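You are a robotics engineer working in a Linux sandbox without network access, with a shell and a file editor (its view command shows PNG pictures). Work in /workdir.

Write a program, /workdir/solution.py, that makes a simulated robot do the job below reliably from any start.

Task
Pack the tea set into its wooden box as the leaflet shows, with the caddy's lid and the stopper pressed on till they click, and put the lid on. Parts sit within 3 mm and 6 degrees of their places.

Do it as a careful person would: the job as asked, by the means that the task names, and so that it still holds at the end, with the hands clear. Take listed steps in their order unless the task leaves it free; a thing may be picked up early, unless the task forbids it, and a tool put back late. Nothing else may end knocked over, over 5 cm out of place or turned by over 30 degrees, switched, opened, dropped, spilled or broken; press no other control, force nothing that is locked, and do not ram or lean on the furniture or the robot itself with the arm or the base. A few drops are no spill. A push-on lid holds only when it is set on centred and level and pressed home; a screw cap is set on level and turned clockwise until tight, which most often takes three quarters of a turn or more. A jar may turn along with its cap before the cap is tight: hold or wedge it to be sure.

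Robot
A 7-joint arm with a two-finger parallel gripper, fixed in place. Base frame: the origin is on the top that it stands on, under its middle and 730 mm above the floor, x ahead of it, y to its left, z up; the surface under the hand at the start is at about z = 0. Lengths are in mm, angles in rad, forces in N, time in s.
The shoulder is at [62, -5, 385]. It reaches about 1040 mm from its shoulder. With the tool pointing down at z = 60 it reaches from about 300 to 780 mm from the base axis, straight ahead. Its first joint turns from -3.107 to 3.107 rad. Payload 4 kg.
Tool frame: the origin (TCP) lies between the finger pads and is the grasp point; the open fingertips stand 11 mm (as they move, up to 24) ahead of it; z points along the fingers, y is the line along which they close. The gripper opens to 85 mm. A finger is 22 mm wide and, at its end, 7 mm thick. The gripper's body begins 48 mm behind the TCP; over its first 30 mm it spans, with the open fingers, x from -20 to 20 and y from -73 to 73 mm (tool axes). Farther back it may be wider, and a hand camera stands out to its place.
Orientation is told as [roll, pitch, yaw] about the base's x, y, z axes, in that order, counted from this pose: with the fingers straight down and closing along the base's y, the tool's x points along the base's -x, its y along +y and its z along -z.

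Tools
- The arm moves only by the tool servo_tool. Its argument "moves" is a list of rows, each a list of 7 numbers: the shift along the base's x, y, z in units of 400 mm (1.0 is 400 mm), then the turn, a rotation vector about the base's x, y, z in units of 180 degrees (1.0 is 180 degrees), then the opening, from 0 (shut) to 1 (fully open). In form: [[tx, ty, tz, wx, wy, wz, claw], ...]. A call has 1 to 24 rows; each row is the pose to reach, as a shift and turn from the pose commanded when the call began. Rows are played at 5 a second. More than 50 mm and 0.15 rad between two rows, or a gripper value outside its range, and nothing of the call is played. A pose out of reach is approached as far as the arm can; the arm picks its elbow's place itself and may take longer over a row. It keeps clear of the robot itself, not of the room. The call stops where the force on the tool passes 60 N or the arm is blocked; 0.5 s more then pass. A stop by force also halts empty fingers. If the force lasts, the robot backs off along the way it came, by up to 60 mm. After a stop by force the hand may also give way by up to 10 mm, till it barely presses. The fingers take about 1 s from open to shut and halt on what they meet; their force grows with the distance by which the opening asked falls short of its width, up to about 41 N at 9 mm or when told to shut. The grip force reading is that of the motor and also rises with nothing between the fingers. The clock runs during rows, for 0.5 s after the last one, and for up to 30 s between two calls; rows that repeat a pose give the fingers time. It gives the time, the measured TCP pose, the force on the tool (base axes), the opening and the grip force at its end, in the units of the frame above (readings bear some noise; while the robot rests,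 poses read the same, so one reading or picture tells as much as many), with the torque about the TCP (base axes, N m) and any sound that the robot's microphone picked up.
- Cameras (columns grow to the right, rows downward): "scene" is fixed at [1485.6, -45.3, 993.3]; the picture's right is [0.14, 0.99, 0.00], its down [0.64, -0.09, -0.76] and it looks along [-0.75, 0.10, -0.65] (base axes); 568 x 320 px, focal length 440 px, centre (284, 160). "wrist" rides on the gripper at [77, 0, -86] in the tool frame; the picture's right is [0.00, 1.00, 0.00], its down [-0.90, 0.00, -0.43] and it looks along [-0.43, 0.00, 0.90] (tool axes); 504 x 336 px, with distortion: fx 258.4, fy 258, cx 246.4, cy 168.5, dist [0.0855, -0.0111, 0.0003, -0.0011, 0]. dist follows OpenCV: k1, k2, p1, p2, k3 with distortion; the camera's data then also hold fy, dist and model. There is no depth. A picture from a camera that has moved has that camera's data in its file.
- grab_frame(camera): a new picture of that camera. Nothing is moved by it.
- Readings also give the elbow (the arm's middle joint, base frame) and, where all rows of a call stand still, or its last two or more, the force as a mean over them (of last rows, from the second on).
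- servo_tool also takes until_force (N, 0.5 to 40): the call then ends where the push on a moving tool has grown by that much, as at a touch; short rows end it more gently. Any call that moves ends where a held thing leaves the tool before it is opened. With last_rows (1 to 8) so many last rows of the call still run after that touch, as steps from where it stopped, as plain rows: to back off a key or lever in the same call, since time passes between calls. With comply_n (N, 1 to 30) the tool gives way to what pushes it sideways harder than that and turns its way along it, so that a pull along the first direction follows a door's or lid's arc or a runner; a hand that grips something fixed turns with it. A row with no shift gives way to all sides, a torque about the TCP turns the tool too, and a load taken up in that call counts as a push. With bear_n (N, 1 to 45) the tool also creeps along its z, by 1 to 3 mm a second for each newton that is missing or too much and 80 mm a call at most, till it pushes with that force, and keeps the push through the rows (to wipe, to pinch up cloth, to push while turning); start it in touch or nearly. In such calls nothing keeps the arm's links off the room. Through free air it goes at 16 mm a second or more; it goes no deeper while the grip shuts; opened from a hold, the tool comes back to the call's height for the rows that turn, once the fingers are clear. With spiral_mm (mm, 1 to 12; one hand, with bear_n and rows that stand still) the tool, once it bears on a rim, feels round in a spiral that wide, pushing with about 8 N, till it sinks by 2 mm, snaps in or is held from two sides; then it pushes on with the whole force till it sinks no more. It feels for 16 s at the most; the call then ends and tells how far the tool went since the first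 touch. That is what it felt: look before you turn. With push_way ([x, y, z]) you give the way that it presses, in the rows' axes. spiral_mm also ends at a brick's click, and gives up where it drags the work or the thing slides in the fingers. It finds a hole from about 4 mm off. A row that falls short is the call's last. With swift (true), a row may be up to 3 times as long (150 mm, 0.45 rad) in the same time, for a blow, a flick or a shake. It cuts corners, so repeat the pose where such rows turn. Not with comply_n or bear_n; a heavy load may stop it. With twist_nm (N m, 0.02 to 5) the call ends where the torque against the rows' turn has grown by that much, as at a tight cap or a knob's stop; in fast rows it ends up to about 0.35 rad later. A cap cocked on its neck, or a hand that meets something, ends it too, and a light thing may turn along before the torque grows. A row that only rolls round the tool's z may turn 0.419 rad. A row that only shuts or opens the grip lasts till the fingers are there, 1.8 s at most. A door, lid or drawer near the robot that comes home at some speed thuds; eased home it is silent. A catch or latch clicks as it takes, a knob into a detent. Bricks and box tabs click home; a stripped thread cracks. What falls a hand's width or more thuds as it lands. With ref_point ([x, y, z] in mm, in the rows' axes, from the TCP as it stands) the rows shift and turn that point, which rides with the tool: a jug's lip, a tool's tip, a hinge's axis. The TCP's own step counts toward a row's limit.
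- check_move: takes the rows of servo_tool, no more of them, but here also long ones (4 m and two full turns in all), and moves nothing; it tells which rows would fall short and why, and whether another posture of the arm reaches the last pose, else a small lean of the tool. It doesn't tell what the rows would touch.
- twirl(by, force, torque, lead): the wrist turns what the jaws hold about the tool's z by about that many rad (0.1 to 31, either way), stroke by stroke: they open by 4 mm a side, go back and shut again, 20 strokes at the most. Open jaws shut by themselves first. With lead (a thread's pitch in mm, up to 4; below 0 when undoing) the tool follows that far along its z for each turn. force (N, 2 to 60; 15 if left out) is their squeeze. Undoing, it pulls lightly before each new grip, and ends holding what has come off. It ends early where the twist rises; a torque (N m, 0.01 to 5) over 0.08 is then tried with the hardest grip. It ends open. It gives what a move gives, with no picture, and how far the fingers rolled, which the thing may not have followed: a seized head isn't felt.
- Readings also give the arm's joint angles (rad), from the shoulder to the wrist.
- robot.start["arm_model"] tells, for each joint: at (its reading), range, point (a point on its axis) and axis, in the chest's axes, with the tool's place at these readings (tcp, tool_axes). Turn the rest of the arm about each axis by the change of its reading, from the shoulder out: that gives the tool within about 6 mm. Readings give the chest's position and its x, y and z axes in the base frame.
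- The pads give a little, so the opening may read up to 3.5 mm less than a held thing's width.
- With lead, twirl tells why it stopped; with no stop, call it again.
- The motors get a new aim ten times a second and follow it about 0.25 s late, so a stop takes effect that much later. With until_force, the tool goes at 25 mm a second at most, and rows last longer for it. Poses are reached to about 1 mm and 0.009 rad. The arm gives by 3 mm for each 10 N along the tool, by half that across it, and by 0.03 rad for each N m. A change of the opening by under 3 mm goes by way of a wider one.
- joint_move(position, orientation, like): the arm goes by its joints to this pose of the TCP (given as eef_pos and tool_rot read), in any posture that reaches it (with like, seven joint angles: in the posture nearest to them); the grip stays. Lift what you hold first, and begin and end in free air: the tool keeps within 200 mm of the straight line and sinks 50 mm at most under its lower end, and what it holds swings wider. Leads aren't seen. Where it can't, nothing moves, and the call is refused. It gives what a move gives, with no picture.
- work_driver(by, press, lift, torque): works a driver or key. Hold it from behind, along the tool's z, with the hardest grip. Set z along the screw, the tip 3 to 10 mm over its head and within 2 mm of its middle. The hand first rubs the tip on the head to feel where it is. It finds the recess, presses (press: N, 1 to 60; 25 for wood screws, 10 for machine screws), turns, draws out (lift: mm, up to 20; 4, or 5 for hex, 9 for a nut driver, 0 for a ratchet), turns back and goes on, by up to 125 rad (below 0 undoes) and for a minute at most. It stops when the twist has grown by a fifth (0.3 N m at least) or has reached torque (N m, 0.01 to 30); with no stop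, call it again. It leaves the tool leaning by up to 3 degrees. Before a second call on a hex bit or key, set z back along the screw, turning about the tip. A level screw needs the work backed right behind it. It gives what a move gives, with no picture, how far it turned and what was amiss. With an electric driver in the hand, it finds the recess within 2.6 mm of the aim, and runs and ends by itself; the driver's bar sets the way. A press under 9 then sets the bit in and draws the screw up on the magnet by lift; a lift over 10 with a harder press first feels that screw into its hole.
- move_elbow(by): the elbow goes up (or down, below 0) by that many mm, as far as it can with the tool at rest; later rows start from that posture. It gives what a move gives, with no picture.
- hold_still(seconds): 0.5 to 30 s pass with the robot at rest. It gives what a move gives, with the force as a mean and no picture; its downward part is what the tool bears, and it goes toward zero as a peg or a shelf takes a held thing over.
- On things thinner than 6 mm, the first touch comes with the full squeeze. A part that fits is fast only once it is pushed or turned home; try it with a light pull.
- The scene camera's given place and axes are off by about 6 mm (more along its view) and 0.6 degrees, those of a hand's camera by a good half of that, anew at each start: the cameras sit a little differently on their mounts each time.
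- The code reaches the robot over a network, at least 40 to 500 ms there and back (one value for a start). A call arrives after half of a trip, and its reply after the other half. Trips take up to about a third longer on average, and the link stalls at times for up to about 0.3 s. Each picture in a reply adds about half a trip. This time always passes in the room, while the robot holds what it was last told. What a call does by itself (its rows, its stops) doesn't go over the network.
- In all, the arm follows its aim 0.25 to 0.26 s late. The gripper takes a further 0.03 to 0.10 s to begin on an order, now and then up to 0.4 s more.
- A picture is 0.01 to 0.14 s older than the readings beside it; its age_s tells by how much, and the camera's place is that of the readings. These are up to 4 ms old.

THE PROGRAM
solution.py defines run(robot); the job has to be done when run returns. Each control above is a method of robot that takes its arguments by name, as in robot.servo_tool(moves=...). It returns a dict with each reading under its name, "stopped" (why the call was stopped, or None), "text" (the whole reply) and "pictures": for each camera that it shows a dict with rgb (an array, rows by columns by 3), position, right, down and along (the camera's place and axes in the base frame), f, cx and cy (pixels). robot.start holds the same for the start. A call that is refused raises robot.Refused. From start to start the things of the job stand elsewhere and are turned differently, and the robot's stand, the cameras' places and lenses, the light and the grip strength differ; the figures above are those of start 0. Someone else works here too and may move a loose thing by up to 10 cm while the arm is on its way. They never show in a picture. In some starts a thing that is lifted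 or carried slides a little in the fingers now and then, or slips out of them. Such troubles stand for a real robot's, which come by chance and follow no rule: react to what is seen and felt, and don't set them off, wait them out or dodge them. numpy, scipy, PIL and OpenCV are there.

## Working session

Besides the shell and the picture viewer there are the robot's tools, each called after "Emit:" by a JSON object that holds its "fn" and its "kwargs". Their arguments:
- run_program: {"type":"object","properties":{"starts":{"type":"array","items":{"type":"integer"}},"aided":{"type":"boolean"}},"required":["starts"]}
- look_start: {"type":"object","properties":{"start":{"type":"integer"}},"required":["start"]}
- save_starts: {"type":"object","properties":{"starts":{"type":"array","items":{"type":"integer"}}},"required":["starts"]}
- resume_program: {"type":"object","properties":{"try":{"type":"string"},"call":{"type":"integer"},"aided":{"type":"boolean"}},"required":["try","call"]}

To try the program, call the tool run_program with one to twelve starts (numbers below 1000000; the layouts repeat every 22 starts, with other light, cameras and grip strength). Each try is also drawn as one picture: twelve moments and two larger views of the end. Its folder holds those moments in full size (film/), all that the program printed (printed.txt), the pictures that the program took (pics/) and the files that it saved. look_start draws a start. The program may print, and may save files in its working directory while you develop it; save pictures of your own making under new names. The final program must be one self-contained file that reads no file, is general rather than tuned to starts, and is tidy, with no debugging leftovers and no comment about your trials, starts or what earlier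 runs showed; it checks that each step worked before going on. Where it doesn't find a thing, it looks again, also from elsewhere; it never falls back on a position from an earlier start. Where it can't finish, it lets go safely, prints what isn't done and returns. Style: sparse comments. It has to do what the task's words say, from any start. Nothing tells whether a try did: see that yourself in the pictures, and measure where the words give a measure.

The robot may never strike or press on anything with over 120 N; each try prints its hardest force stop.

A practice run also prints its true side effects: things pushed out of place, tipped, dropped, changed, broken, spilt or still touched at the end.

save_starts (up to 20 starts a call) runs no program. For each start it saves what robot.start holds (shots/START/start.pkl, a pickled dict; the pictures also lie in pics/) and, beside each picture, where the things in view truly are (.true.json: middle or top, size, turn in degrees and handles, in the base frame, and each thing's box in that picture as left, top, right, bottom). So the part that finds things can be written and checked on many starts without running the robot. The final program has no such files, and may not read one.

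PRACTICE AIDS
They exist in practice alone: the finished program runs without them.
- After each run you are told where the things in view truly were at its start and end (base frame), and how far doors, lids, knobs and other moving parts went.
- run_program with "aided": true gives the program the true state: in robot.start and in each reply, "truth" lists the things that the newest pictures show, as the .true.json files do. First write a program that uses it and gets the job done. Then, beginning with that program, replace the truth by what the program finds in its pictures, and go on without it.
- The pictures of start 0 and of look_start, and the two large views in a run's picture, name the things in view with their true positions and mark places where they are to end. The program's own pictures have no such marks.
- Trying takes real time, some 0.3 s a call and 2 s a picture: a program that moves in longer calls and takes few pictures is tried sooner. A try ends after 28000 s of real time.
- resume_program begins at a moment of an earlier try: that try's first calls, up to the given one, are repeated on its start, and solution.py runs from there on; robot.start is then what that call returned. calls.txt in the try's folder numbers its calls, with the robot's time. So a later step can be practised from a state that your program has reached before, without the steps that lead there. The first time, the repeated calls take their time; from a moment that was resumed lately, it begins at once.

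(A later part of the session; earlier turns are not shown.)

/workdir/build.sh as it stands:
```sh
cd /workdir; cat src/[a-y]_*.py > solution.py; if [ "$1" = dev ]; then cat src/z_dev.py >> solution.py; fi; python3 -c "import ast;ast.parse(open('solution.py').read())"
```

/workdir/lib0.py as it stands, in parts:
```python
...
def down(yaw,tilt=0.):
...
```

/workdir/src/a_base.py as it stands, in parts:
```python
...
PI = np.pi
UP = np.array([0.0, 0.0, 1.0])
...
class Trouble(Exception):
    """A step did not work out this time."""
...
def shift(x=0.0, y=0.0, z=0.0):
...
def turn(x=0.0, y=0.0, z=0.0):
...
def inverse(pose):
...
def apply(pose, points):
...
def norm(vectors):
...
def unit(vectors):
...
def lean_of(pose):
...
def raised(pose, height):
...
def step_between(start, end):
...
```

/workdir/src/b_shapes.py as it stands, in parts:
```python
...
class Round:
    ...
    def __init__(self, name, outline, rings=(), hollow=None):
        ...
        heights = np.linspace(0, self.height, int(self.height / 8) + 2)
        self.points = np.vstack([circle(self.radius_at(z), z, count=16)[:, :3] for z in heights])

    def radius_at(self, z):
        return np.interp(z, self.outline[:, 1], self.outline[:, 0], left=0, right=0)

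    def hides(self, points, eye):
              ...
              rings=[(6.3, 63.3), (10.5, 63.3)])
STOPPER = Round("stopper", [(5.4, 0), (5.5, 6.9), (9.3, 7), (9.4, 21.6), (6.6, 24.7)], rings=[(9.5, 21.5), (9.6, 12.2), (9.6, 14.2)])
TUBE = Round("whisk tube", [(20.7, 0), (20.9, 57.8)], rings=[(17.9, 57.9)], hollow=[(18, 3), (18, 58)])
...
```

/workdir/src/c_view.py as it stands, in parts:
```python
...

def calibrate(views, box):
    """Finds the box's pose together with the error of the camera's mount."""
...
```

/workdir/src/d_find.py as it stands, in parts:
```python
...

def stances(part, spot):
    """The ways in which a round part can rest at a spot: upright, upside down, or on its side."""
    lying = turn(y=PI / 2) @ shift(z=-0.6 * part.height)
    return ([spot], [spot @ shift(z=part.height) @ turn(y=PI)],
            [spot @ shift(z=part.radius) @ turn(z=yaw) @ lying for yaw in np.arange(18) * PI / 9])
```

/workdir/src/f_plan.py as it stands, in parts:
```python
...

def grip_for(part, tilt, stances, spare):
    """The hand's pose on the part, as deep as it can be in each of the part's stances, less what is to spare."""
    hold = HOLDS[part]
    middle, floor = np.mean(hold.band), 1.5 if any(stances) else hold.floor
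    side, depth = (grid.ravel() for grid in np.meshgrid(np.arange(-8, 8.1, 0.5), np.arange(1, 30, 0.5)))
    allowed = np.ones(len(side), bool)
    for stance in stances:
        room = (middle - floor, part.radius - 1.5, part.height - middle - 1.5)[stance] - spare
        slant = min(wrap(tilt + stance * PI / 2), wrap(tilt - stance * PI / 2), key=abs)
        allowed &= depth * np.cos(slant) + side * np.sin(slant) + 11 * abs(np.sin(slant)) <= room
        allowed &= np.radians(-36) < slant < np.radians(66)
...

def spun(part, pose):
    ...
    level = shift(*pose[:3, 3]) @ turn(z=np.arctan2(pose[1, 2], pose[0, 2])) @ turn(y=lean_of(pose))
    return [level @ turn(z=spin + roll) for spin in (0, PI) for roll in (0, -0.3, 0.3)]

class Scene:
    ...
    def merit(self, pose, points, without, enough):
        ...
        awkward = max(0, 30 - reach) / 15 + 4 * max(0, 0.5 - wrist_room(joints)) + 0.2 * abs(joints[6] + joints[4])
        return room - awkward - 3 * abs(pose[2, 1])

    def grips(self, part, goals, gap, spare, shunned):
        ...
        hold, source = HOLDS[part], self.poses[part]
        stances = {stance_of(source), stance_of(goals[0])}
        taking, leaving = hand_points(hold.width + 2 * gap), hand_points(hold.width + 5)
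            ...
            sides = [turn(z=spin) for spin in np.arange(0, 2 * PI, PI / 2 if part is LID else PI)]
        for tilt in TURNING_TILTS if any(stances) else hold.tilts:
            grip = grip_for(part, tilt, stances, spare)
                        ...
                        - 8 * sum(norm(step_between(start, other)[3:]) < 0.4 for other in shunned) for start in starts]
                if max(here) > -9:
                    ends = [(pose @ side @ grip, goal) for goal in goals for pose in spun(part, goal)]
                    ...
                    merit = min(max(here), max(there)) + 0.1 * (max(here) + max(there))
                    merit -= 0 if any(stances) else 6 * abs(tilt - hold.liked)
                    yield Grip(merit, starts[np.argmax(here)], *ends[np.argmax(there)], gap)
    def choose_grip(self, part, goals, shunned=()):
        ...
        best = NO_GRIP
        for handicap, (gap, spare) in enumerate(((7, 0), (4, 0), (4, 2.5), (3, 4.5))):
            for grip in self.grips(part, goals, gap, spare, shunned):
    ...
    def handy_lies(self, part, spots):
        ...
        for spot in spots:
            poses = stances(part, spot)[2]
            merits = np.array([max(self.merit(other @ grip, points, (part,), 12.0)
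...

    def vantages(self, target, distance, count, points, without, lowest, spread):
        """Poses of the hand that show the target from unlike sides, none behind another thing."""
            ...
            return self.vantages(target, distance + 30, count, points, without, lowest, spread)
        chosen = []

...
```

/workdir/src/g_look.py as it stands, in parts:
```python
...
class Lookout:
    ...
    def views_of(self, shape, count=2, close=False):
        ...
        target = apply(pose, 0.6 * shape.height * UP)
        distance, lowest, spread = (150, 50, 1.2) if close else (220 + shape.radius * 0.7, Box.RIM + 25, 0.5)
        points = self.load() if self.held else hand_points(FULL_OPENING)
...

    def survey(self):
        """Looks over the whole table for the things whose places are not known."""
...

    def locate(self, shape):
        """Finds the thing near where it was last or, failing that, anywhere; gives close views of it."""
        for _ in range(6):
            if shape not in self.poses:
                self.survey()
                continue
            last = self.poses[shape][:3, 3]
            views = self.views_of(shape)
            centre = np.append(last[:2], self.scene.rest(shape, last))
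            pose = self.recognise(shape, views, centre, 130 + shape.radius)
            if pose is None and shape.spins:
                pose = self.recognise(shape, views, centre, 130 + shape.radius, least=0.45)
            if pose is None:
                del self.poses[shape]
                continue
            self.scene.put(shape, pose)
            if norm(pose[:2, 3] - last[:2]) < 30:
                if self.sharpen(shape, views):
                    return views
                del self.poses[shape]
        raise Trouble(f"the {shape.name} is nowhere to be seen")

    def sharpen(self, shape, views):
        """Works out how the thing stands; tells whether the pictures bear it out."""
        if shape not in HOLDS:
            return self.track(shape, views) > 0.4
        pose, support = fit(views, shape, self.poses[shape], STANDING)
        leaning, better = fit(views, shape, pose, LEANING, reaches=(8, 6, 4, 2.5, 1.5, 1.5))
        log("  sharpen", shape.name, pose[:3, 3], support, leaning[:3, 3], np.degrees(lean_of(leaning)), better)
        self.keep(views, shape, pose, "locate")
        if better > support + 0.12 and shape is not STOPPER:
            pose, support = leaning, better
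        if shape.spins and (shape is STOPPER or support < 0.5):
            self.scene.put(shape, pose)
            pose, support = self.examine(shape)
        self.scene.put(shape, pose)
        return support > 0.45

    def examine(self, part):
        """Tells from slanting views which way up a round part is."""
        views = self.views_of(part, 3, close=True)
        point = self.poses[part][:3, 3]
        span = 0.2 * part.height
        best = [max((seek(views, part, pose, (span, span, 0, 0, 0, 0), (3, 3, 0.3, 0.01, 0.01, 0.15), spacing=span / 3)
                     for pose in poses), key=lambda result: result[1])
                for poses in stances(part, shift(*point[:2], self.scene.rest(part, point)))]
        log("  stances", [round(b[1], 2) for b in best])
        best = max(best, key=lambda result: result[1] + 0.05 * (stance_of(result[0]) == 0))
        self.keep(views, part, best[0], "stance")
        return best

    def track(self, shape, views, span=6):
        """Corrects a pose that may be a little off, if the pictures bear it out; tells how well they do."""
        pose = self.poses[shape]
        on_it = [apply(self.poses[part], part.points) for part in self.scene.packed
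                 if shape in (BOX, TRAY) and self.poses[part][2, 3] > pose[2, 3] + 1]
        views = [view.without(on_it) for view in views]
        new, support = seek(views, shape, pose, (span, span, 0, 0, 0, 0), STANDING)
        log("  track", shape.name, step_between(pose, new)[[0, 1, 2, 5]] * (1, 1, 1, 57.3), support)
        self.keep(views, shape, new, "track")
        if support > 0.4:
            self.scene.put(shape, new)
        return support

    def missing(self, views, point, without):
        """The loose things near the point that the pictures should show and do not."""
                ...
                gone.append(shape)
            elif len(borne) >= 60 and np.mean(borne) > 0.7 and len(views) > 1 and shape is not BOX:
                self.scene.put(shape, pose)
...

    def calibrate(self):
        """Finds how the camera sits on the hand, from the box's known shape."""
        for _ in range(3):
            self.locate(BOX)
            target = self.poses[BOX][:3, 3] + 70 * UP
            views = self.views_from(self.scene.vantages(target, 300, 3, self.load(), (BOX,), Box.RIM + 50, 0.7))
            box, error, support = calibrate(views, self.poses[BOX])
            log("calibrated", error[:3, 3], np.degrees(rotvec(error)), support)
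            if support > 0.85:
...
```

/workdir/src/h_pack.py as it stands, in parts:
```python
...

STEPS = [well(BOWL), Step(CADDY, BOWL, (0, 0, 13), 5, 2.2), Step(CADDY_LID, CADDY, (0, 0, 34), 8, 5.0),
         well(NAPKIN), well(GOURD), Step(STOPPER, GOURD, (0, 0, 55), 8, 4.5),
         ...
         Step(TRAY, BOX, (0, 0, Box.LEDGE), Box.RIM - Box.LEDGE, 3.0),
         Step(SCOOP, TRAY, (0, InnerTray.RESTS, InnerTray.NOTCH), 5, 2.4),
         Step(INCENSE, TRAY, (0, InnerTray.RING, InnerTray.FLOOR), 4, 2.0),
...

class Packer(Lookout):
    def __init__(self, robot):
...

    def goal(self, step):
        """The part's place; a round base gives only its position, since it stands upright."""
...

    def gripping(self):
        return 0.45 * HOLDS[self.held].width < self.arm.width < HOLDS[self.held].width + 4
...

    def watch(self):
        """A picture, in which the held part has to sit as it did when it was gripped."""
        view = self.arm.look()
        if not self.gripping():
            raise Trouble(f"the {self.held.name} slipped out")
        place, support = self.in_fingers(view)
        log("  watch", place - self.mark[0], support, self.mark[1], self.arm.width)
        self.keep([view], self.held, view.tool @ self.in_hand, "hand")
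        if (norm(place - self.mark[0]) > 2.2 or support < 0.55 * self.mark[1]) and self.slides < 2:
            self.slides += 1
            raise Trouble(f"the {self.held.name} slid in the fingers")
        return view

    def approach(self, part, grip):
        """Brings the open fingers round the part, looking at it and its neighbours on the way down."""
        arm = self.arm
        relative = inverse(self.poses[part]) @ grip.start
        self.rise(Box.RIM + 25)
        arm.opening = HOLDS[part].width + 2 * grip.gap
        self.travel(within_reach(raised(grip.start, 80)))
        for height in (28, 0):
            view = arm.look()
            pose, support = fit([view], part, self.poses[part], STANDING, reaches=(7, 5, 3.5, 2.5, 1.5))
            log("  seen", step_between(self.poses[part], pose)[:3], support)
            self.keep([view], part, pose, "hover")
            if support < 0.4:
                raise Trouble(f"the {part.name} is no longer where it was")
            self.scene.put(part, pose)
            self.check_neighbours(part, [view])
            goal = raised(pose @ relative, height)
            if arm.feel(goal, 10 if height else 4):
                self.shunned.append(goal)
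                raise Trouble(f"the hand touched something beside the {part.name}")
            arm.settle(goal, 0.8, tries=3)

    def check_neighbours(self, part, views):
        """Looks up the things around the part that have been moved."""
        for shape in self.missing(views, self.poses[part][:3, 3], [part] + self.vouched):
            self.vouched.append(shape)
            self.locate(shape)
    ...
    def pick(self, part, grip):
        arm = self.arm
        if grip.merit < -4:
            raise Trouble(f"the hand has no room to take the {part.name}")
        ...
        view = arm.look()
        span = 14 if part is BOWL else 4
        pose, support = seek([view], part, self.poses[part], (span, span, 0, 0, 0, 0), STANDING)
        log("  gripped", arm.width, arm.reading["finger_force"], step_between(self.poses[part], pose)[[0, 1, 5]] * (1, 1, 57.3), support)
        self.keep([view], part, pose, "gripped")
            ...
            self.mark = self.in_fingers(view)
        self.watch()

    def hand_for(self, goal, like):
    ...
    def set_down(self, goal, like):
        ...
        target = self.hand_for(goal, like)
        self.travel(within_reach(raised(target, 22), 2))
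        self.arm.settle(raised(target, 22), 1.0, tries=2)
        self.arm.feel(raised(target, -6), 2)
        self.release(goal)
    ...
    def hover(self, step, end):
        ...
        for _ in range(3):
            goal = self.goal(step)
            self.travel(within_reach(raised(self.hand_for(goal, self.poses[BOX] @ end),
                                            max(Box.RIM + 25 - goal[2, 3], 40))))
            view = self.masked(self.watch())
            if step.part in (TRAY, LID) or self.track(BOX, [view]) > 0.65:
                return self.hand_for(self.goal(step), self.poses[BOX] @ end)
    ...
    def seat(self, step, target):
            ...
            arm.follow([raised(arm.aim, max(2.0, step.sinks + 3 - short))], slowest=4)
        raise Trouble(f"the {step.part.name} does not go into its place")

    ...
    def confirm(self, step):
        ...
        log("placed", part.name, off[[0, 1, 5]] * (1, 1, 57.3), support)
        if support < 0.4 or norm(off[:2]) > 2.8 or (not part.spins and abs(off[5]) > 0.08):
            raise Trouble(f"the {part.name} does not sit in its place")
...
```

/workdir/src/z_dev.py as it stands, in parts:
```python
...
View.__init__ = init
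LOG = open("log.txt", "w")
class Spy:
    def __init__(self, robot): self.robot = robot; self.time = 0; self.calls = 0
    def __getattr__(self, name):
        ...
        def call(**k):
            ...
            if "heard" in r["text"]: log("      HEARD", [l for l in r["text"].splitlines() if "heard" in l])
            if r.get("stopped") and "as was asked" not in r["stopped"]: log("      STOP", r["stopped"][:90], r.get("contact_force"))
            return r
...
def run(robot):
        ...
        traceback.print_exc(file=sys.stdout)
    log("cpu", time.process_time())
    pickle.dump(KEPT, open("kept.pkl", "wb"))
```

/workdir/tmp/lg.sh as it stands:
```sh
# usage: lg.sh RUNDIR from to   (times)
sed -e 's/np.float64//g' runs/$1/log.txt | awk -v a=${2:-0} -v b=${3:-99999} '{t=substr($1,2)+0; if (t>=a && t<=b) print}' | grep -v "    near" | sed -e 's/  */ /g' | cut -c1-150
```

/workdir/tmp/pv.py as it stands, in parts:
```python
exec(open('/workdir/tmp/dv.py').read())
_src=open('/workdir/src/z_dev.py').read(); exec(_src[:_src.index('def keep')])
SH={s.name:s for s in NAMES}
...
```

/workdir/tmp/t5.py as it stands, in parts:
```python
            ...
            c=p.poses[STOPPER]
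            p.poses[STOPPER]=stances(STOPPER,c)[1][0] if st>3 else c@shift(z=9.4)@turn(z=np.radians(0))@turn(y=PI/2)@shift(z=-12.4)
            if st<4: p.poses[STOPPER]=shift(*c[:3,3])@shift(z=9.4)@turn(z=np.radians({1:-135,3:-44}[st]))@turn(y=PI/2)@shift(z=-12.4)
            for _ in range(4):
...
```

View /workdir/tmp/m.png

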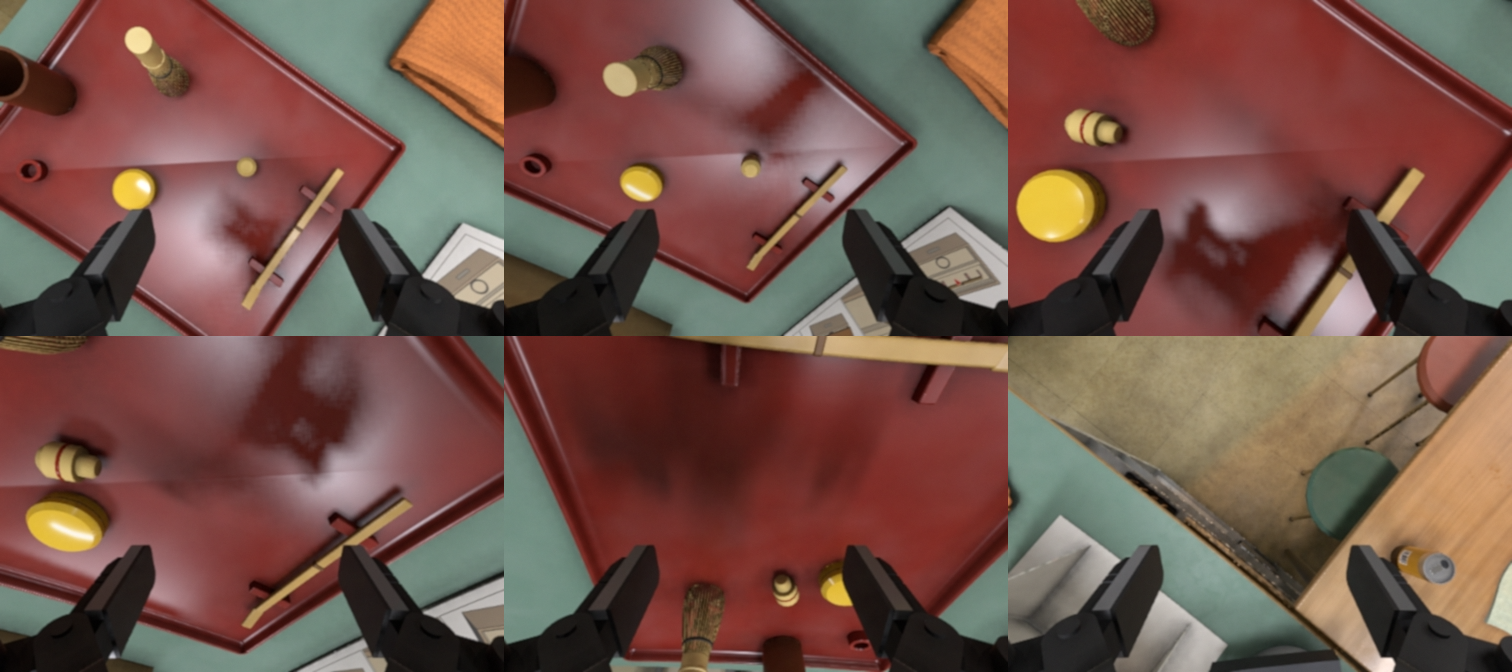

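```bash
cd /workdir; python3 - <<'E'
def sub(f,*pairs):
    s=open(f).read()
    for a,b in zip(pairs[::2],pairs[1::2]):
        assert s.count(a)==1,(f,a,s.count(a))
        s=s.replace(a,b)
    open(f,'w').write(s)
open('tmp/ed.py','w').write('''def sub(f,*pairs):
    f='/workdir/src/'+f; s=open(f).read()
    for a,b in zip(pairs[::2],pairs[1::2]):
        assert s.count(a)==1,(f,a,s.count(a))
        s=s.replace(a,b)
    open(f,'w').write(s)
def between(f,a,b,new):
    f='/workdir/src/'+f; s=open(f).read(); i=s.index(a); j=s.index(b,i)
    open(f,'w').write(s[:i]+new+s[j:])
''')
exec(open('tmp/ed.py').read())
sub('b_shapes.py','''        self.points = np.vstack([circle(self.radius_at(z), z, count=16)[:, :3] for z in heights])
''','''        self.points = np.vstack([circle(self.radius_at(z), z, count=16)[:, :3] for z in heights])
        tipped = [turn(y=angle) @ shift(z=-self.height / 2) for angle in np.radians(np.arange(76, 105))]
        depths = [-apply(pose, np.vstack(self.circles)[:, :3])[:, 2].min() for pose in tipped]
        self.lying = raised(tipped[np.argmin(depths)], min(depths))
''')
sub('d_find.py','''    lying = turn(y=PI / 2) @ shift(z=-0.6 * part.height)
''','','''[spot @ shift(z=part.radius) @ turn(z=yaw) @ lying for''','''[spot @ turn(z=yaw) @ part.lying for''')
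sub('f_plan.py','''        room = (middle - floor, part.radius - 1.5, part.height - middle - 1.5)[stance] - spare
''','''        height = apply(stances(part, np.eye(4))[stance][0], middle * UP)[2] if stance else middle
''','''depth * np.cos(slant) + side * np.sin(slant) + 11 * abs(np.sin(slant)) <= room''',
'''depth * np.cos(slant) + side * np.sin(slant) + 11 * abs(np.sin(slant)) <= height - floor - spare''',
'def grip_for(part, tilt, stances, spare):','def grip_for(part, tilt, ways_up, spare):',
'1.5 if any(stances) else hold.floor','1.5 if any(ways_up) else hold.floor','for stance in stances:','for stance in ways_up:',
'stances = {stance_of(source), stance_of(goals[0])}','ways_up = {stance_of(source), stance_of(goals[0])}',
'TURNING_TILTS if any(stances) else','TURNING_TILTS if any(ways_up) else','grip_for(part, tilt, stances, spare)','grip_for(part, tilt, ways_up, spare)',
'0 if any(stances) else 6','0 if any(ways_up) else 6')
between('f_plan.py','    def vantages(','        chosen = []','''    def vantages(self, target, distance, count, points, without, close=False, headings=range(-90, 91, 30)):
        """Poses of the hand that show the target from unlike sides, none behind another thing; close ones slant."""
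        lowest, steepness, spread = (50, 0.8, 1.2) if close else (Box.RIM + 25, 1.0, 0.5)
        choices = []
        for heading in np.radians(headings):
            for tilt in (-0.2, 0.0, 0.2, 0.45, 0.8, 1.05):
                pose = aimed_at(target, distance, bearing_of(target) + heading, tilt)
                sight, joints = (pose @ MOUNT)[:3, 2], postures(pose)[0]
                if (pose[2, 3] > lowest and reach_margin(pose) > 10 and wrist_room(joints) > 0.2
                        and self.clearance(apply(pose, points)) > 20):
                    room = self.clearance(target - np.arange(30, distance, 6)[:, None] * sight, without, 16)
                    awkward = 0.1 * abs(heading) + 2 * max(0, joints[0] - 1.1)
                    choices.append((pose, sight, room / 10 - 3 * abs(sight[2] + steepness) - awkward))
        if len(choices) < 2 * count and distance < 600:
            return self.vantages(target, distance + 30, count, points, without, close, headings)
''')
between('g_look.py','        distance, lowest, spread','    def survey','''        distance = 150 if close else 220 + shape.radius * 0.7
        points = self.load() if self.held else hand_points(FULL_OPENING)
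        return self.views_from(self.scene.vantages(target, distance, count, points, (shape,), close))

''')
between('g_look.py','    def locate(','    def sharpen','''    def locate(self, shape):
        """Finds the thing near where it was last or, failing that, anywhere; gives close views of it."""
        for attempt in range(7):
            if shape not in self.poses:
                self.survey()
                continue
            last = self.poses[shape]
            views = self.views_of(shape, 2 + attempt % 2)
            if self.track(shape, views, least=0.65) < 0.65:
                centre = np.append(last[:2, 3], self.scene.rest(shape, last[:3, 3]))
                pose = self.recognise(shape, views, centre, 130 + shape.radius, 0.45 if shape.spins else 0.75)
                if pose is None:
                    del self.poses[shape]
                    continue
                self.scene.put(shape, pose)
            if norm(self.poses[shape][:2, 3] - last[:2, 3]) < 30:
                if self.sharpen(shape, views):
                    return views
                if attempt % 3 == 2:
                    del self.poses[shape]
        raise Trouble(f"the {shape.name} is nowhere to be seen")

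''')
between('g_look.py','    def sharpen(','    def missing','''    def sharpen(self, shape, views):
        """Works out how the thing stands; tells whether the pictures bear it out."""
        if shape not in HOLDS:
            return self.track(shape, views) > 0.4
        pose, support = fit(views, shape, self.poses[shape], STANDING)
        leaning, better = fit(views, shape, pose, LEANING, reaches=(8, 6, 4, 2.5, 1.5, 1.5))
        log("  sharpen", shape.name, pose[:3, 3], support, leaning[:3, 3], np.degrees(lean_of(leaning)), better)
        self.keep(views, shape, pose, "locate")
        if better > support + 0.12 and shape is not STOPPER:
            pose, support = leaning, better
        if shape.spins and (shape is STOPPER or support < 0.55):
            self.scene.put(shape, pose)
            pose, support = self.examine(shape)
        if support > 0.45:
            self.scene.put(shape, pose)
        return support > 0.45

    def examine(self, part):
        """Tells from slanting views which way up a round part is."""
        views = self.views_of(part, 3, close=True)
        point = apply(self.poses[part], part.height / 2 * UP)
        span = 0.35 * part.height
        best = [max((seek(views, part, pose, (span, span, 0, 0, 0, 0.15 * (stance_of(pose) == 1)),
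                          (3, 3, 0.3, 0.01, 0.01, 0.15), shift(*point[:2]), spacing=2.5)
                     for pose in poses), key=lambda result: result[1])
                for poses in stances(part, shift(*point[:2], self.scene.rest(part, point)))]
        log("  stances", [round(b[1], 2) for b in best])
        best = max(best, key=lambda result: result[1] + 0.05 * (stance_of(result[0]) == 0))
        self.keep(views, part, best[0], "stance")
        return best

    def track(self, shape, views, span=6, least=0.4):
        """Corrects a pose that may be a little off, if the pictures bear it out; tells how well they do."""
        pose = self.poses[shape]
        on_it = [apply(self.poses[part], part.points) for part in self.scene.packed
                 if shape in (BOX, TRAY) and self.poses[part][2, 3] > pose[2, 3] + 1]
        views = [view.without(on_it) for view in views]
        new, support = seek(views, shape, pose, (span, span, 0, 0, 0, 0), STANDING)
        log("  track", shape.name, step_between(pose, new)[[0, 1, 2, 5]] * (1, 1, 1, 57.3), support)
        self.keep(views, shape, new, "track")
        if support >= least:
            self.scene.put(shape, new)
        return support

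''')
between('g_look.py','    def calibrate(','            box, error, support','''    def calibrate(self):
        """Finds how the camera sits on the hand, from the box's known shape."""
        for _ in range(3):
            views = self.locate(BOX)
            target = self.poses[BOX][:3, 3] + 70 * UP
            for headings in ((-105, -90, -75), (75, 90, 105)):
                views += self.views_from(self.scene.vantages(target, 270, 1, self.load(), (BOX,), headings=headings))
''')
between('h_pack.py','    def goal(','    def gripping','''    def place(self, step):
        """Where the part belongs, going by the box alone."""
        base = next((self.place(other) for other in STEPS if other.part is step.base), self.poses[BOX])
        return base @ shift(*step.place)

    def goal(self, step):
        """The part's place, drawn toward where the thing that it goes on was seen."""
        place, base = self.place(step), self.poses[step.base]
        if not step.base.spins:
            return base @ shift(*step.place)
        return shift(*0.6 * (base[:2, 3] - place[:2, 3])) @ place

''')
between('h_pack.py','    def watch(','    def check_neighbours','''    def watch(self):
        """A picture, in which the held part has to sit as it did when it was gripped."""
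        view = self.arm.look()
        if not self.gripping():
            raise Trouble(f"the {self.held.name} slipped out")
        place, support = self.in_fingers(view)
        drift = place - self.mark[0]
        if self.held not in (TRAY, LID):
            # One picture says little about a small thing's distance.
            sight = unit(apply(self.in_hand, self.held.height * 0.7 * UP) - MOUNT[:3, 3])
            drift -= sight * (sight @ drift)
        log("  watch", place - self.mark[0], norm(drift), support, self.mark[1], self.arm.width)
        self.keep([view], self.held, view.tool @ self.in_hand, "hand")
        if (norm(drift) > 2.0 and self.slides < 2) or (support < 0.55 * self.mark[1] and self.slides < 4):
            self.slides += 1
            raise Trouble(f"the {self.held.name} slid in the fingers")
        return view

    def approach(self, part, grip):
        """Brings the open fingers round the part, looking at it and its neighbours on the way down."""
        arm = self.arm
        self.rise(Box.RIM + 25)
        arm.opening = HOLDS[part].width + 2 * grip.gap
        self.travel(within_reach(raised(grip.start, 80)))
        for height in (28, 0):
            view = arm.look()
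            pose, support = fit([view], part, self.poses[part], STANDING)
            log("  seen", step_between(self.poses[part], pose)[:3], support)
            self.keep([view], part, pose, "hover")
            if support < 0.35 or norm(step_between(self.poses[part], pose)[:2]) > 3.5:
                raise Trouble(f"the {part.name} is no longer where it was")
            self.check_neighbours(part, [view])
            goal = raised(grip.start, height)
            if arm.feel(goal, 10 if height else 4):
                self.shunned.append(goal)
                raise Trouble(f"the hand touched something beside the {part.name}")
            arm.settle(goal, 0.8, tries=3)

''')
between('h_pack.py','''        span = 14 if part is BOWL''','''        log("  gripped"''','''        pose, across = self.poses[part], view.tool[:3, 1]
        pose = shift(*across * (across @ (view.tool - grip.start)[:3, 3])) @ pose
        support = 0
        if part is BOWL:
            pose, support = seek([view], part, pose, (14, 14, 0, 0, 0, 0), STANDING)
        elif not part.spins:
            pose, support = fit([view], part, pose, STANDING)
''')
sub('h_pack.py','''        self.travel(within_reach(raised(target, 22), 2))
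        self.arm.settle(raised(target, 22), 1.0, tries=2)
''','''        away = step_between(self.arm.aim, target)
        if norm(away[:2]) > 8 or away[2] < -25 or norm(away[3:]) > 0.1:
            self.travel(within_reach(raised(target, 22), 2))
            self.arm.settle(raised(target, 22), 1.0, tries=2)
''')
between('h_pack.py','''        self.watch()
        for offset in PECKS''','''        raise Trouble(f"the {step.part.name} does not go''','''        edge = 0.0
        for number, offset in enumerate(PECKS):
            if number < 2:
                self.watch()
            aim = shift(*offset) @ target
            arm.settle(raised(aim, step.sinks + 3), 0.4, 0.005)
            if not arm.feel(raised(aim, -7), 2):
                break
            short = arm.pose[2, 3] - target[2, 3]
            log("  touch", np.round(offset, 1), step_between(target, arm.pose) * (1, 1, 1, 57.3, 57.3, 57.3), arm.clicked)
            edge = max(edge, short)
            if short < step.short or short < min(step.short + LARGEST_SLIDE, edge - 0.65 * step.sinks):
                return
            arm.follow([raised(arm.aim, max(2.0, step.sinks + 3 - short))], slowest=4)
''')
between('h_pack.py','PECKS = ','class Packer','''LARGEST_SLIDE = 3.5
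PECKS = [(far * np.cos(angle * PI / 3), far * np.sin(angle * PI / 3))
         for far, angles in ((0, (0,)), (1.4, (0, 3, 1, 4, 2, 5)), (0, (0,)), (2.8, (0.5, 3.5, 1.5, 4.5, 2.5, 5.5)))
         for angle in angles]


''')
sub('h_pack.py','(0, 0, 13), 5, 2.2)','(0, 0, 13), 5, 3.5)','InnerTray.NOTCH), 5, 2.4)','InnerTray.NOTCH), 4, 2.6)',
'''        goal = self.goal(step)
        self.scene.put(part, goal)
        support = self.track(part, views, 4)
        off = step_between(goal, self.poses[part])
''','''        self.scene.put(part, self.goal(step))
        support = self.track(part, views, 4)
        off = step_between(self.place(step), self.poses[part])
''','norm(off[:2]) > 2.8 or','norm(off[:2]) > 2.6 or')
sub('z_dev.py','''r["stopped"][:90], r.get("contact_force"))''','''r["stopped"][:90], r.get("contact_force"), r.get("eef_pos"), r.get("joint angles"), r.get("elbow"))
            if "joint angles" in r: self.q3 = max(self.q3, abs(r["joint angles"][2]) if self.calls > 3 else 0)
            if self.time > LIMIT: raise RuntimeError("dev time limit")''','self.calls = 0','self.calls = 0; self.q3 = 0','LOG = open','LIMIT = 2000\nLOG = open','''log("cpu", time.process_time())''','''log("cpu", time.process_time(), "q3", robot.q3)''')
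E
sh build.sh dev; python3 - <<'E'
exec(open('/workdir/tmp/pv.py').read())
for s in (STOPPER,WHISK,GOURD,NAPKIN,TUBE,CADDY,CADDY_LID,INCENSE,BOWL): print(s.name,np.degrees(lean_of(s.lying)),apply(s.lying,s.height/2*UP))
E
grep -n "def seek" -A8 src/c_view.py | head -12; sed -i 's/p.poses\[STOPPER\]=shift(\*c\[:3,3\])/p.poses[STOPPER]=shift(*c[:3,3])/' tmp/t5.py; (python3 tmp/t5.py 1,3 & python3 tmp/t5.py 14,15; wait)
```

```text
stopper 89.0 [0.   0.   9.39]
whisk 96.00000000000001 [ 0.   0.  13.4]
gourd 103.0 [ 0.   0.  19.5]
napkin tube 90.0 [ 0.  0. 15.]
whisk tube 90.0 [ 0.   0.  20.9]
caddy 90.0 [ 0.   0.  25.9]
caddy lid 104.0 [ 0.    0.   25.55]
incense case 90.0 [ 0.  0. 20.]
bowl 76.0 [ 0.    0.   46.64]
189:def seek(views, shape, pose, spans, slack, axes=None, spacing=1.5):
190-    """Like fit, but first tries all over a range of poses; spans are its half widths."""
191-    axes = shift(*pose[:3, 3]) if axes is None else axes
192-    lever = norm(apply(inverse(axes) @ pose, shape.points)).mean()
193-    sizes = spacing / np.array([1, 1, 1, lever, lever, lever])
194-    counts = np.round(np.array(spans) / sizes)
195-    cells = np.stack(np.meshgrid(*[np.arange(-n, n + 1) for n in counts]), -1).reshape(-1, 6)
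196-    cells = cells[np.argsort(norm(cells))]
197-    motions = np.tile(np.eye(4), (len(cells), 1, 1))
14 9.6 5.2 7.1 2.2 8.0 NOGRIP -50.0(gNone) 1.6 7.0 9.7 4.3 6.5 9.7 t 43
1 9.7 5.6 6.5 1.9 7.3 <1->1 7.6 g3 t0,1> <1->0 9.3 g7 t34,55> 1.0 3.4 8.6 9.5 4.1 6.8 9.7 t 47
15 9.6 5.7 6.2 2.2 6.6 NOGRIP -50.0(gNone) 3.3 8.6 9.5 4.1 6.7 9.7 t 38
3 9.2 5.4 6.9 1.7 7.8 <1->1 -5.4 g4 t25,24> <1->0 9.4 g7 t29,60> 1.6 0.8 7.8 9.4 2.9 6.8 9.7 t 57
```

```bash
cd /workdir; python3 - <<'E'
exec(open('tmp/ed.py').read())
between('d_find.py','def stances','\n\n\n' if False else 'np.arange(18) * PI / 9])','''def stances(part, spot):
    """The ways in which a round part can rest at a spot: upright, on its side, or upside down."""
    return ([spot], [spot @ turn(z=yaw) @ part.lying for yaw in ''')
sub('d_find.py','np.arange(18) * PI / 9])','np.arange(18) * PI / 9],\n            [spot @ shift(z=part.height) @ turn(y=PI)])')
sub('f_plan.py','poses = stances(part, spot)[2]','poses = stances(part, spot)[1]',
' if stance else middle\n','\n')
sub('b_shapes.py','(9.3, 7), (9.4, 21.6)','(9.4, 7), (9.4, 21.6)')
E
sed -i 's/stances(STOPPER,c)\[1\]\[0\]/stances(STOPPER,c)[2][0]/' tmp/t5.py; tail -8 src/d_find.py; (python3 tmp/t5.py 1,3 & python3 tmp/t5.py 14,15; wait); sh build.sh dev
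```

```text
def stances(part, spot):
    """The ways in which a round part can rest at a spot: upright, on its side, or upside down."""
    return ([spot], [spot @ turn(z=yaw) @ part.lying for yaw in np.arange(18) * PI / 9],
            [spot @ shift(z=part.height) @ turn(y=PI)])

Traceback (most recent call last):
  File "/workdir/tmp/t5.py", line 23, in <module>
    g=p.scene.choose_grip(step.part,goals)
  File "<string>", line 1041, in choose_grip
  File "<string>", line 1025, in grips
  File "<string>", line 929, in grip_for
  File "<string>", line 674, in stances
AttributeError: 'InnerTray' object has no attribute 'lying'
Traceback (most recent call last):
  File "/workdir/tmp/t5.py", line 23, in <module>
    g=p.scene.choose_grip(step.part,goals)
  File "<string>", line 1041, in choose_grip
  File "<string>", line 1025, in grips
  File "<string>", line 929, in grip_for
  File "<string>", line 674, in stances
AttributeError: 'InnerTray' object has no attribute 'lying'
```

```bash
cd /workdir; python3 - <<'E'
exec(open('tmp/ed.py').read())
sub('f_plan.py','[stance][0], middle * UP)[2]\n','[stance][0], middle * UP)[2] if stance else middle\n')
E
sh build.sh dev; cat > tmp/s3.py <<'E'
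exec(open('/workdir/tmp/pv.py').read())
K=pickle.load(open('/workdir/runs/016_start3/kept.pkl','rb'))
T=truth_poses(K[-1]['truth'].values()); print(K[-1]['truth']['straw stopper'],K[-1]['truth']['red utensil tray'])
views=[V(k) for k in K if k['tag']=='stopper']
p=T[STOPPER][:3,3]
best=max((seek(views,STOPPER,q,(6,6,0,0,0,.15),(3,3,.3,.01,.01,.15),shift(*p[:2]),spacing=2.5) for q in stances(STOPPER,shift(p[0],p[1],4))[1]),key=lambda r:r[1])
tr,s=fit([V(k) for k in K if k['tag'] in('survey','stopper')],UTENSIL_TRAY,T[UTENSIL_TRAY],STANDING)
print(best[1],s,step_between(T[UTENSIL_TRAY],tr))
loc=inverse(tr)@best[0]; print(apply(loc,12.35*UP),loc[:3,2]); loc=inverse(T[UTENSIL_TRAY])@best[0]; print(apply(loc,12.35*UP),loc[:3,2])
pickle.dump((T,best[0],tr),open('/workdir/tmp/s3.pkl','wb')) if 0 else np.save('/workdir/tmp/s3.npy',np.array([best[0],tr]))
tile([crop(v,STOPPER,best[0],500,pad=40) for v in views],2)
E
python3 tmp/s3.py
```

```text
{'name': 'straw stopper', 'centre': [383.0, -43.0, 13.0], 'size': [19.0, 19.0, 25.0], 'yaw': 41.0, 'tilt': 90, 'foot_top_z': [2.0, 25.0]} {'name': 'red utensil tray', 'centre': [566.0, -15.0, 7.0], 'size': [280.0, 340.0, 14.0], 'yaw': 136.0, 'tilt': 0, 'foot_top_z': [0.0, 14.0]}
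0.5750591158866882 0.6471619184491836 [ 2.3   1.87  0.02  0.    0.   -0.  ]
[112.24 152.56  13.36] [ 1.   -0.08  0.  ]
[112.3  149.32  13.38] [ 1.   -0.08  0.  ]
```

View /workdir/tmp/m.png

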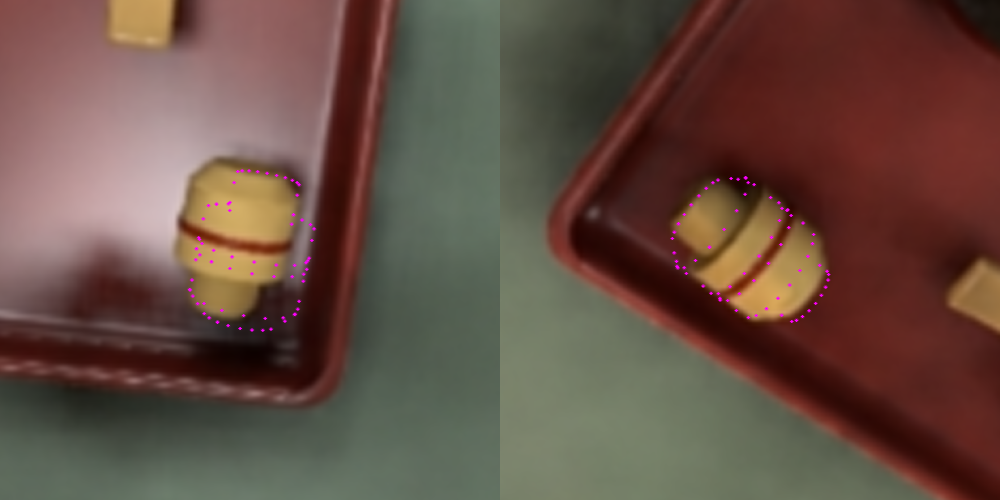

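```bash
cd /workdir; python3 - <<'E'
exec(open('/workdir/tmp/pv.py').read())
K=pickle.load(open('/workdir/runs/016_start3/kept.pkl','rb'))
for k in K: print(k['tag'],k['error'][:3,3],end='; ')
T=truth_poses(K[-1]['truth'].values())
cv=[V(k) for k in K if k['tag'] in('calibration','survey')]
box,err,s=calibrate(cv,T[BOX]); print('\n',err[:3,3],s,step_between(T[BOX],box))
views=[View(k['pic'],k['width'],err) for k in K if k['tag']=='stopper']
p=T[STOPPER][:3,3]
res=[seek(views,STOPPER,q,(6,6,0,0,0,.15),(3,3,.3,.01,.01,.15),shift(*p[:2]),spacing=2.5) for q in stances(STOPPER,shift(p[0],p[1],4))[1]]
print([round(r[1],2) for r in res])
best=max(res,key=lambda r:r[1])
tr,s=fit([View(k['pic'],k['width'],err) for k in K if k['tag'] in('survey','stopper')],UTENSIL_TRAY,T[UTENSIL_TRAY],STANDING)
print(best[1],s,step_between(T[UTENSIL_TRAY],tr))
loc=inverse(T[UTENSIL_TRAY])@best[0]; print(apply(loc,12.35*UP),loc[:3,2])
np.save('/workdir/tmp/s3.npy',np.array([best[0],tr]))
tile([crop(v,STOPPER,best[0],500,pad=40) for v in views]+[crop(v,UTENSIL_TRAY,T[UTENSIL_TRAY],500) for v in views],2)
E
```

```text
survey [0. 0. 0.]; survey [0. 0. 0.]; survey [0. 0. 0.]; survey [0. 0. 0.]; survey [0. 0. 0.]; survey [0. 0. 0.]; survey [0. 0. 0.]; survey [0. 0. 0.]; survey [0. 0. 0.]; survey [0. 0. 0.]; survey [0. 0. 0.]; calibration [0. 0. 0.]; calibration [0. 0. 0.]; calibration [0. 0. 0.]; stopper [0. 0. 0.]; stopper [0. 0. 0.]; leaflet [0. 0. 0.]; 
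 [2.32 0.17 4.01] 0.9988726042841037 [-0.53 -0.98 -0.06 -0.    0.    0.01]
[0.41, 0.46, 0.43, 0.39, 0.46, 0.49, 0.55, 0.58, 0.54, 0.41, 0.44, 0.44, 0.42, 0.42, 0.7, 0.8, 0.8, 0.47]
0.8039054870605469 0.7435507519519796 [ 0.19 -0.01  0.07  0.    0.   -0.  ]
[111.55 148.58  13.39] [-1.    0.09 -0.  ]
```

View /workdir/tmp/m.png

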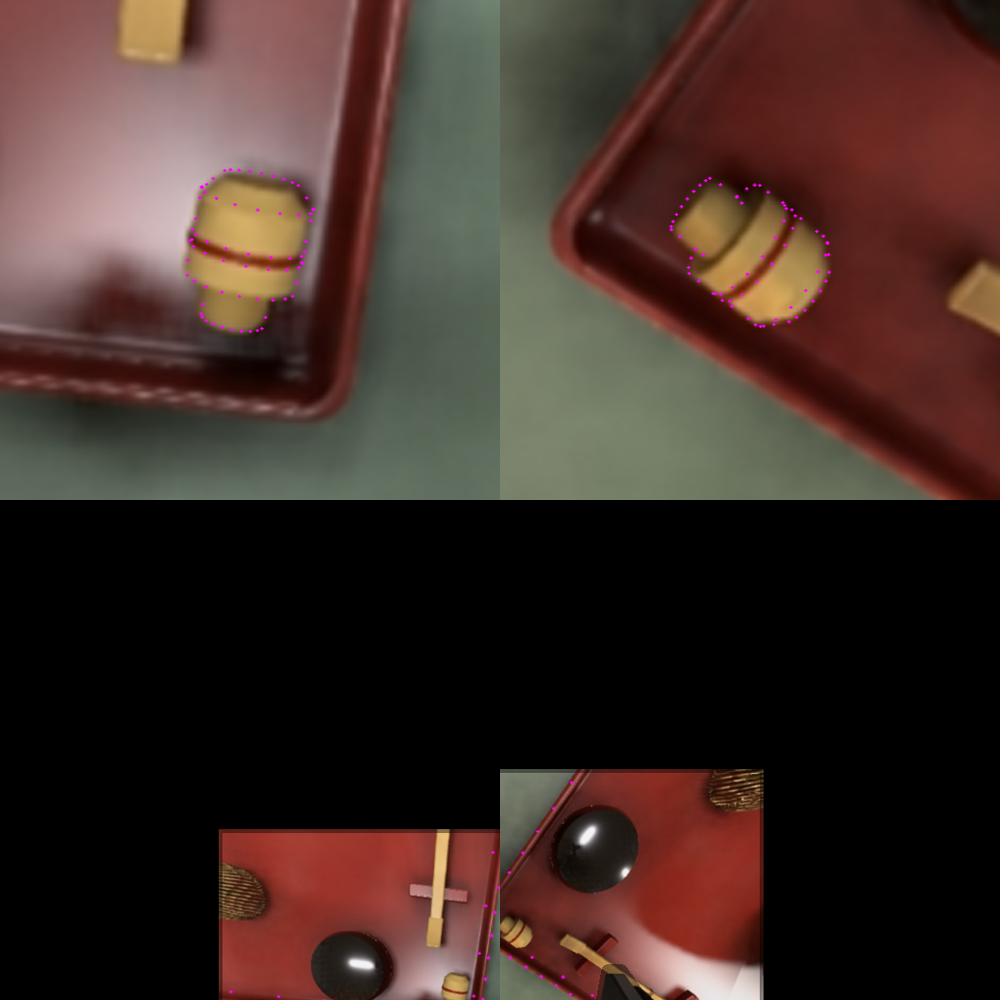

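```bash
cd /workdir; python3 - <<'E'
exec(open('tmp/ed.py').read())
sub('f_plan.py','(0, -0.3, 0.3)','(0, -0.28, 0.28)','((7, 0), (4, 0), (4, 2.5), (3, 4.5))','((7, 0), (4, 0), (4, 2.5), (3, 4), (3, 5.4))')
sub('g_look.py','len(views) > 1 and shape is not BOX:','len(views) > 1 and shape.spins:')
sub('h_pack.py','''            if arm.feel(goal, 10 if height else 4):
                self.shunned.append(goal)
''','''            if arm.feel(goal, 10 if height else 4):
                if not height and arm.pose[2, 3] < goal[2, 3] + 1.5:
                    return
                self.shunned.append(goal)
''')
E
cat > tmp/s3b.py <<'E'
exec(open('/workdir/tmp/pv.py').read())
import time
K=pickle.load(open('/workdir/runs/016_start3/kept.pkl','rb'))
T=truth_poses(K[-1]['truth'].values()); st,tr=np.load('/workdir/tmp/s3.npy')
sc=Scene(); sc.poses.update(T); sc.poses[STOPPER]=st
for s in (BOWL,CADDY,CADDY_LID,NAPKIN,GOURD): del sc.poses[s]
spots=sc.open_spots(STOPPER); t=time.time()
for goals in (spots,sc.handy_lies(STOPPER,spots)):
    g=sc.choose_grip(STOPPER,goals); print(g.merit,g.gap,g.start[:3,2],g.start[2,1],g.end[:3,2],g.end[2,1],time.time()-t)
    for gap,spare in ((7, 0), (4, 0), (4, 2.5), (3, 4), (3, 5.4)):
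        print('  ',gap,spare,[(round(g.merit,1),round(np.degrees(np.arccos(-g.start[2,2]))),round(g.start[2,1],2)) for g in sc.grips(STOPPER,goals,gap,spare,())])
E
python3 tmp/s3b.py | sed 's/np.float64//g'
```

```text
-3.097015605239444 4 [-0.33  0.38 -0.87] 1.0595529033880609e-16 [ 0.15  0.85 -0.5 ] 6.123233995736767e-17 9.337323665618896
   7 0 [((-5.2), 55, (-0.0)), ((-6.0), 60, (-0.0)), ((-3.4), 35, (0.0)), ((-3.6), 30, (0.0)), ((-55.4), 25, (0.0))]
   4 0 [((-4.4), 55, (-0.0)), ((-6.3), 60, (-0.0)), ((-2.5), 35, (0.0)), ((-2.4), 30, (0.0)), ((-55.3), 25, (0.0))]
   4 2.5 [((-3.9), 60, (-0.0))]
   3 4 []
   3 5.4 []
-3.0549270686807914 3 [-0.21 -0.18 -0.96] 0.2763552644940197 [ 0. -0. -1.] 1.2246467991473532e-16 24.11425280570984
   7 0 [((-4.4), 0, (-0.0)), ((-5.1), 20, (-0.0)), ((-55.5), 55, (-0.0)), ((-3.3), 35, (0.0)), ((-3.2), 30, (0.0)), ((-3.3), 25, (0.0)), ((-3.9), 0, (0.0)), ((-5.3), 20, (0.0))]
   4 0 [((-4.0), 0, (-0.0)), ((-4.8), 20, (-0.0)), ((-55.5), 55, (-0.0)), ((-2.8), 35, (0.0)), ((-2.7), 30, (0.0)), ((-3.3), 25, (0.0)), ((-3.6), 0, (0.0)), ((-5.2), 20, (0.0))]
   4 2.5 [((-4.0), 0, (-0.0)), ((-4.2), 20, (-0.0)), ((-55.5), 55, (-0.0)), ((-55.5), 60, (-0.0)), ((-2.8), 35, (0.0)), ((-2.8), 30, (0.0)), ((-2.7), 25, (0.0)), ((-3.6), 0, (0.0)), ((-5.5), 20, (0.0))]
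   3 4 [((-5.7), 38, (-0.28)), ((-6.4), 34, (-0.28)), ((-6.9), 29, (-0.28)), ((-5.1), 0, (-0.0)), ((-1.5), 26, (-0.28)), ((-55.5), 55, (-0.0)), ((-55.5), 60, (-0.0)), ((-1.0), 38, (0.28)), ((-1.1), 34, (0.28)), ((-3.1), 25, (0.0)), ((-1.0), 16, (0.28)), ((-6.7), 25, (0.28))]
   3 5.4 [((-5.1), 0, (-0.0)), ((-0.5), 16, (0.28))]
```

```bash
cd /workdir; python3 - <<'E'
exec(open('tmp/ed.py').read())
sub('f_plan.py','return room - awkward - 3 * abs(pose[2, 1])','return min(room, 3 * room) - awkward - 2 * abs(pose[2, 1])','if max(here) > -9:','if max(here) > -12:')
sub('h_pack.py','if grip.merit < -4:','if grip.merit < -9:')
E
python3 tmp/s3b.py | sed 's/np.float64//g' | grep -v "^  "; sh build.sh dev
```

```text
-4.793494940792245 4 [-0.33  0.38 -0.87] 1.0595529033880609e-16 [ 0.15  0.85 -0.5 ] 6.123233995736767e-17 8.157021284103394
-2.75093627773737 3 [-0.21 -0.18 -0.96] 0.2763552644940197 [ 0. -0. -1.] 1.2246467991473532e-16 20.07146906852722
```

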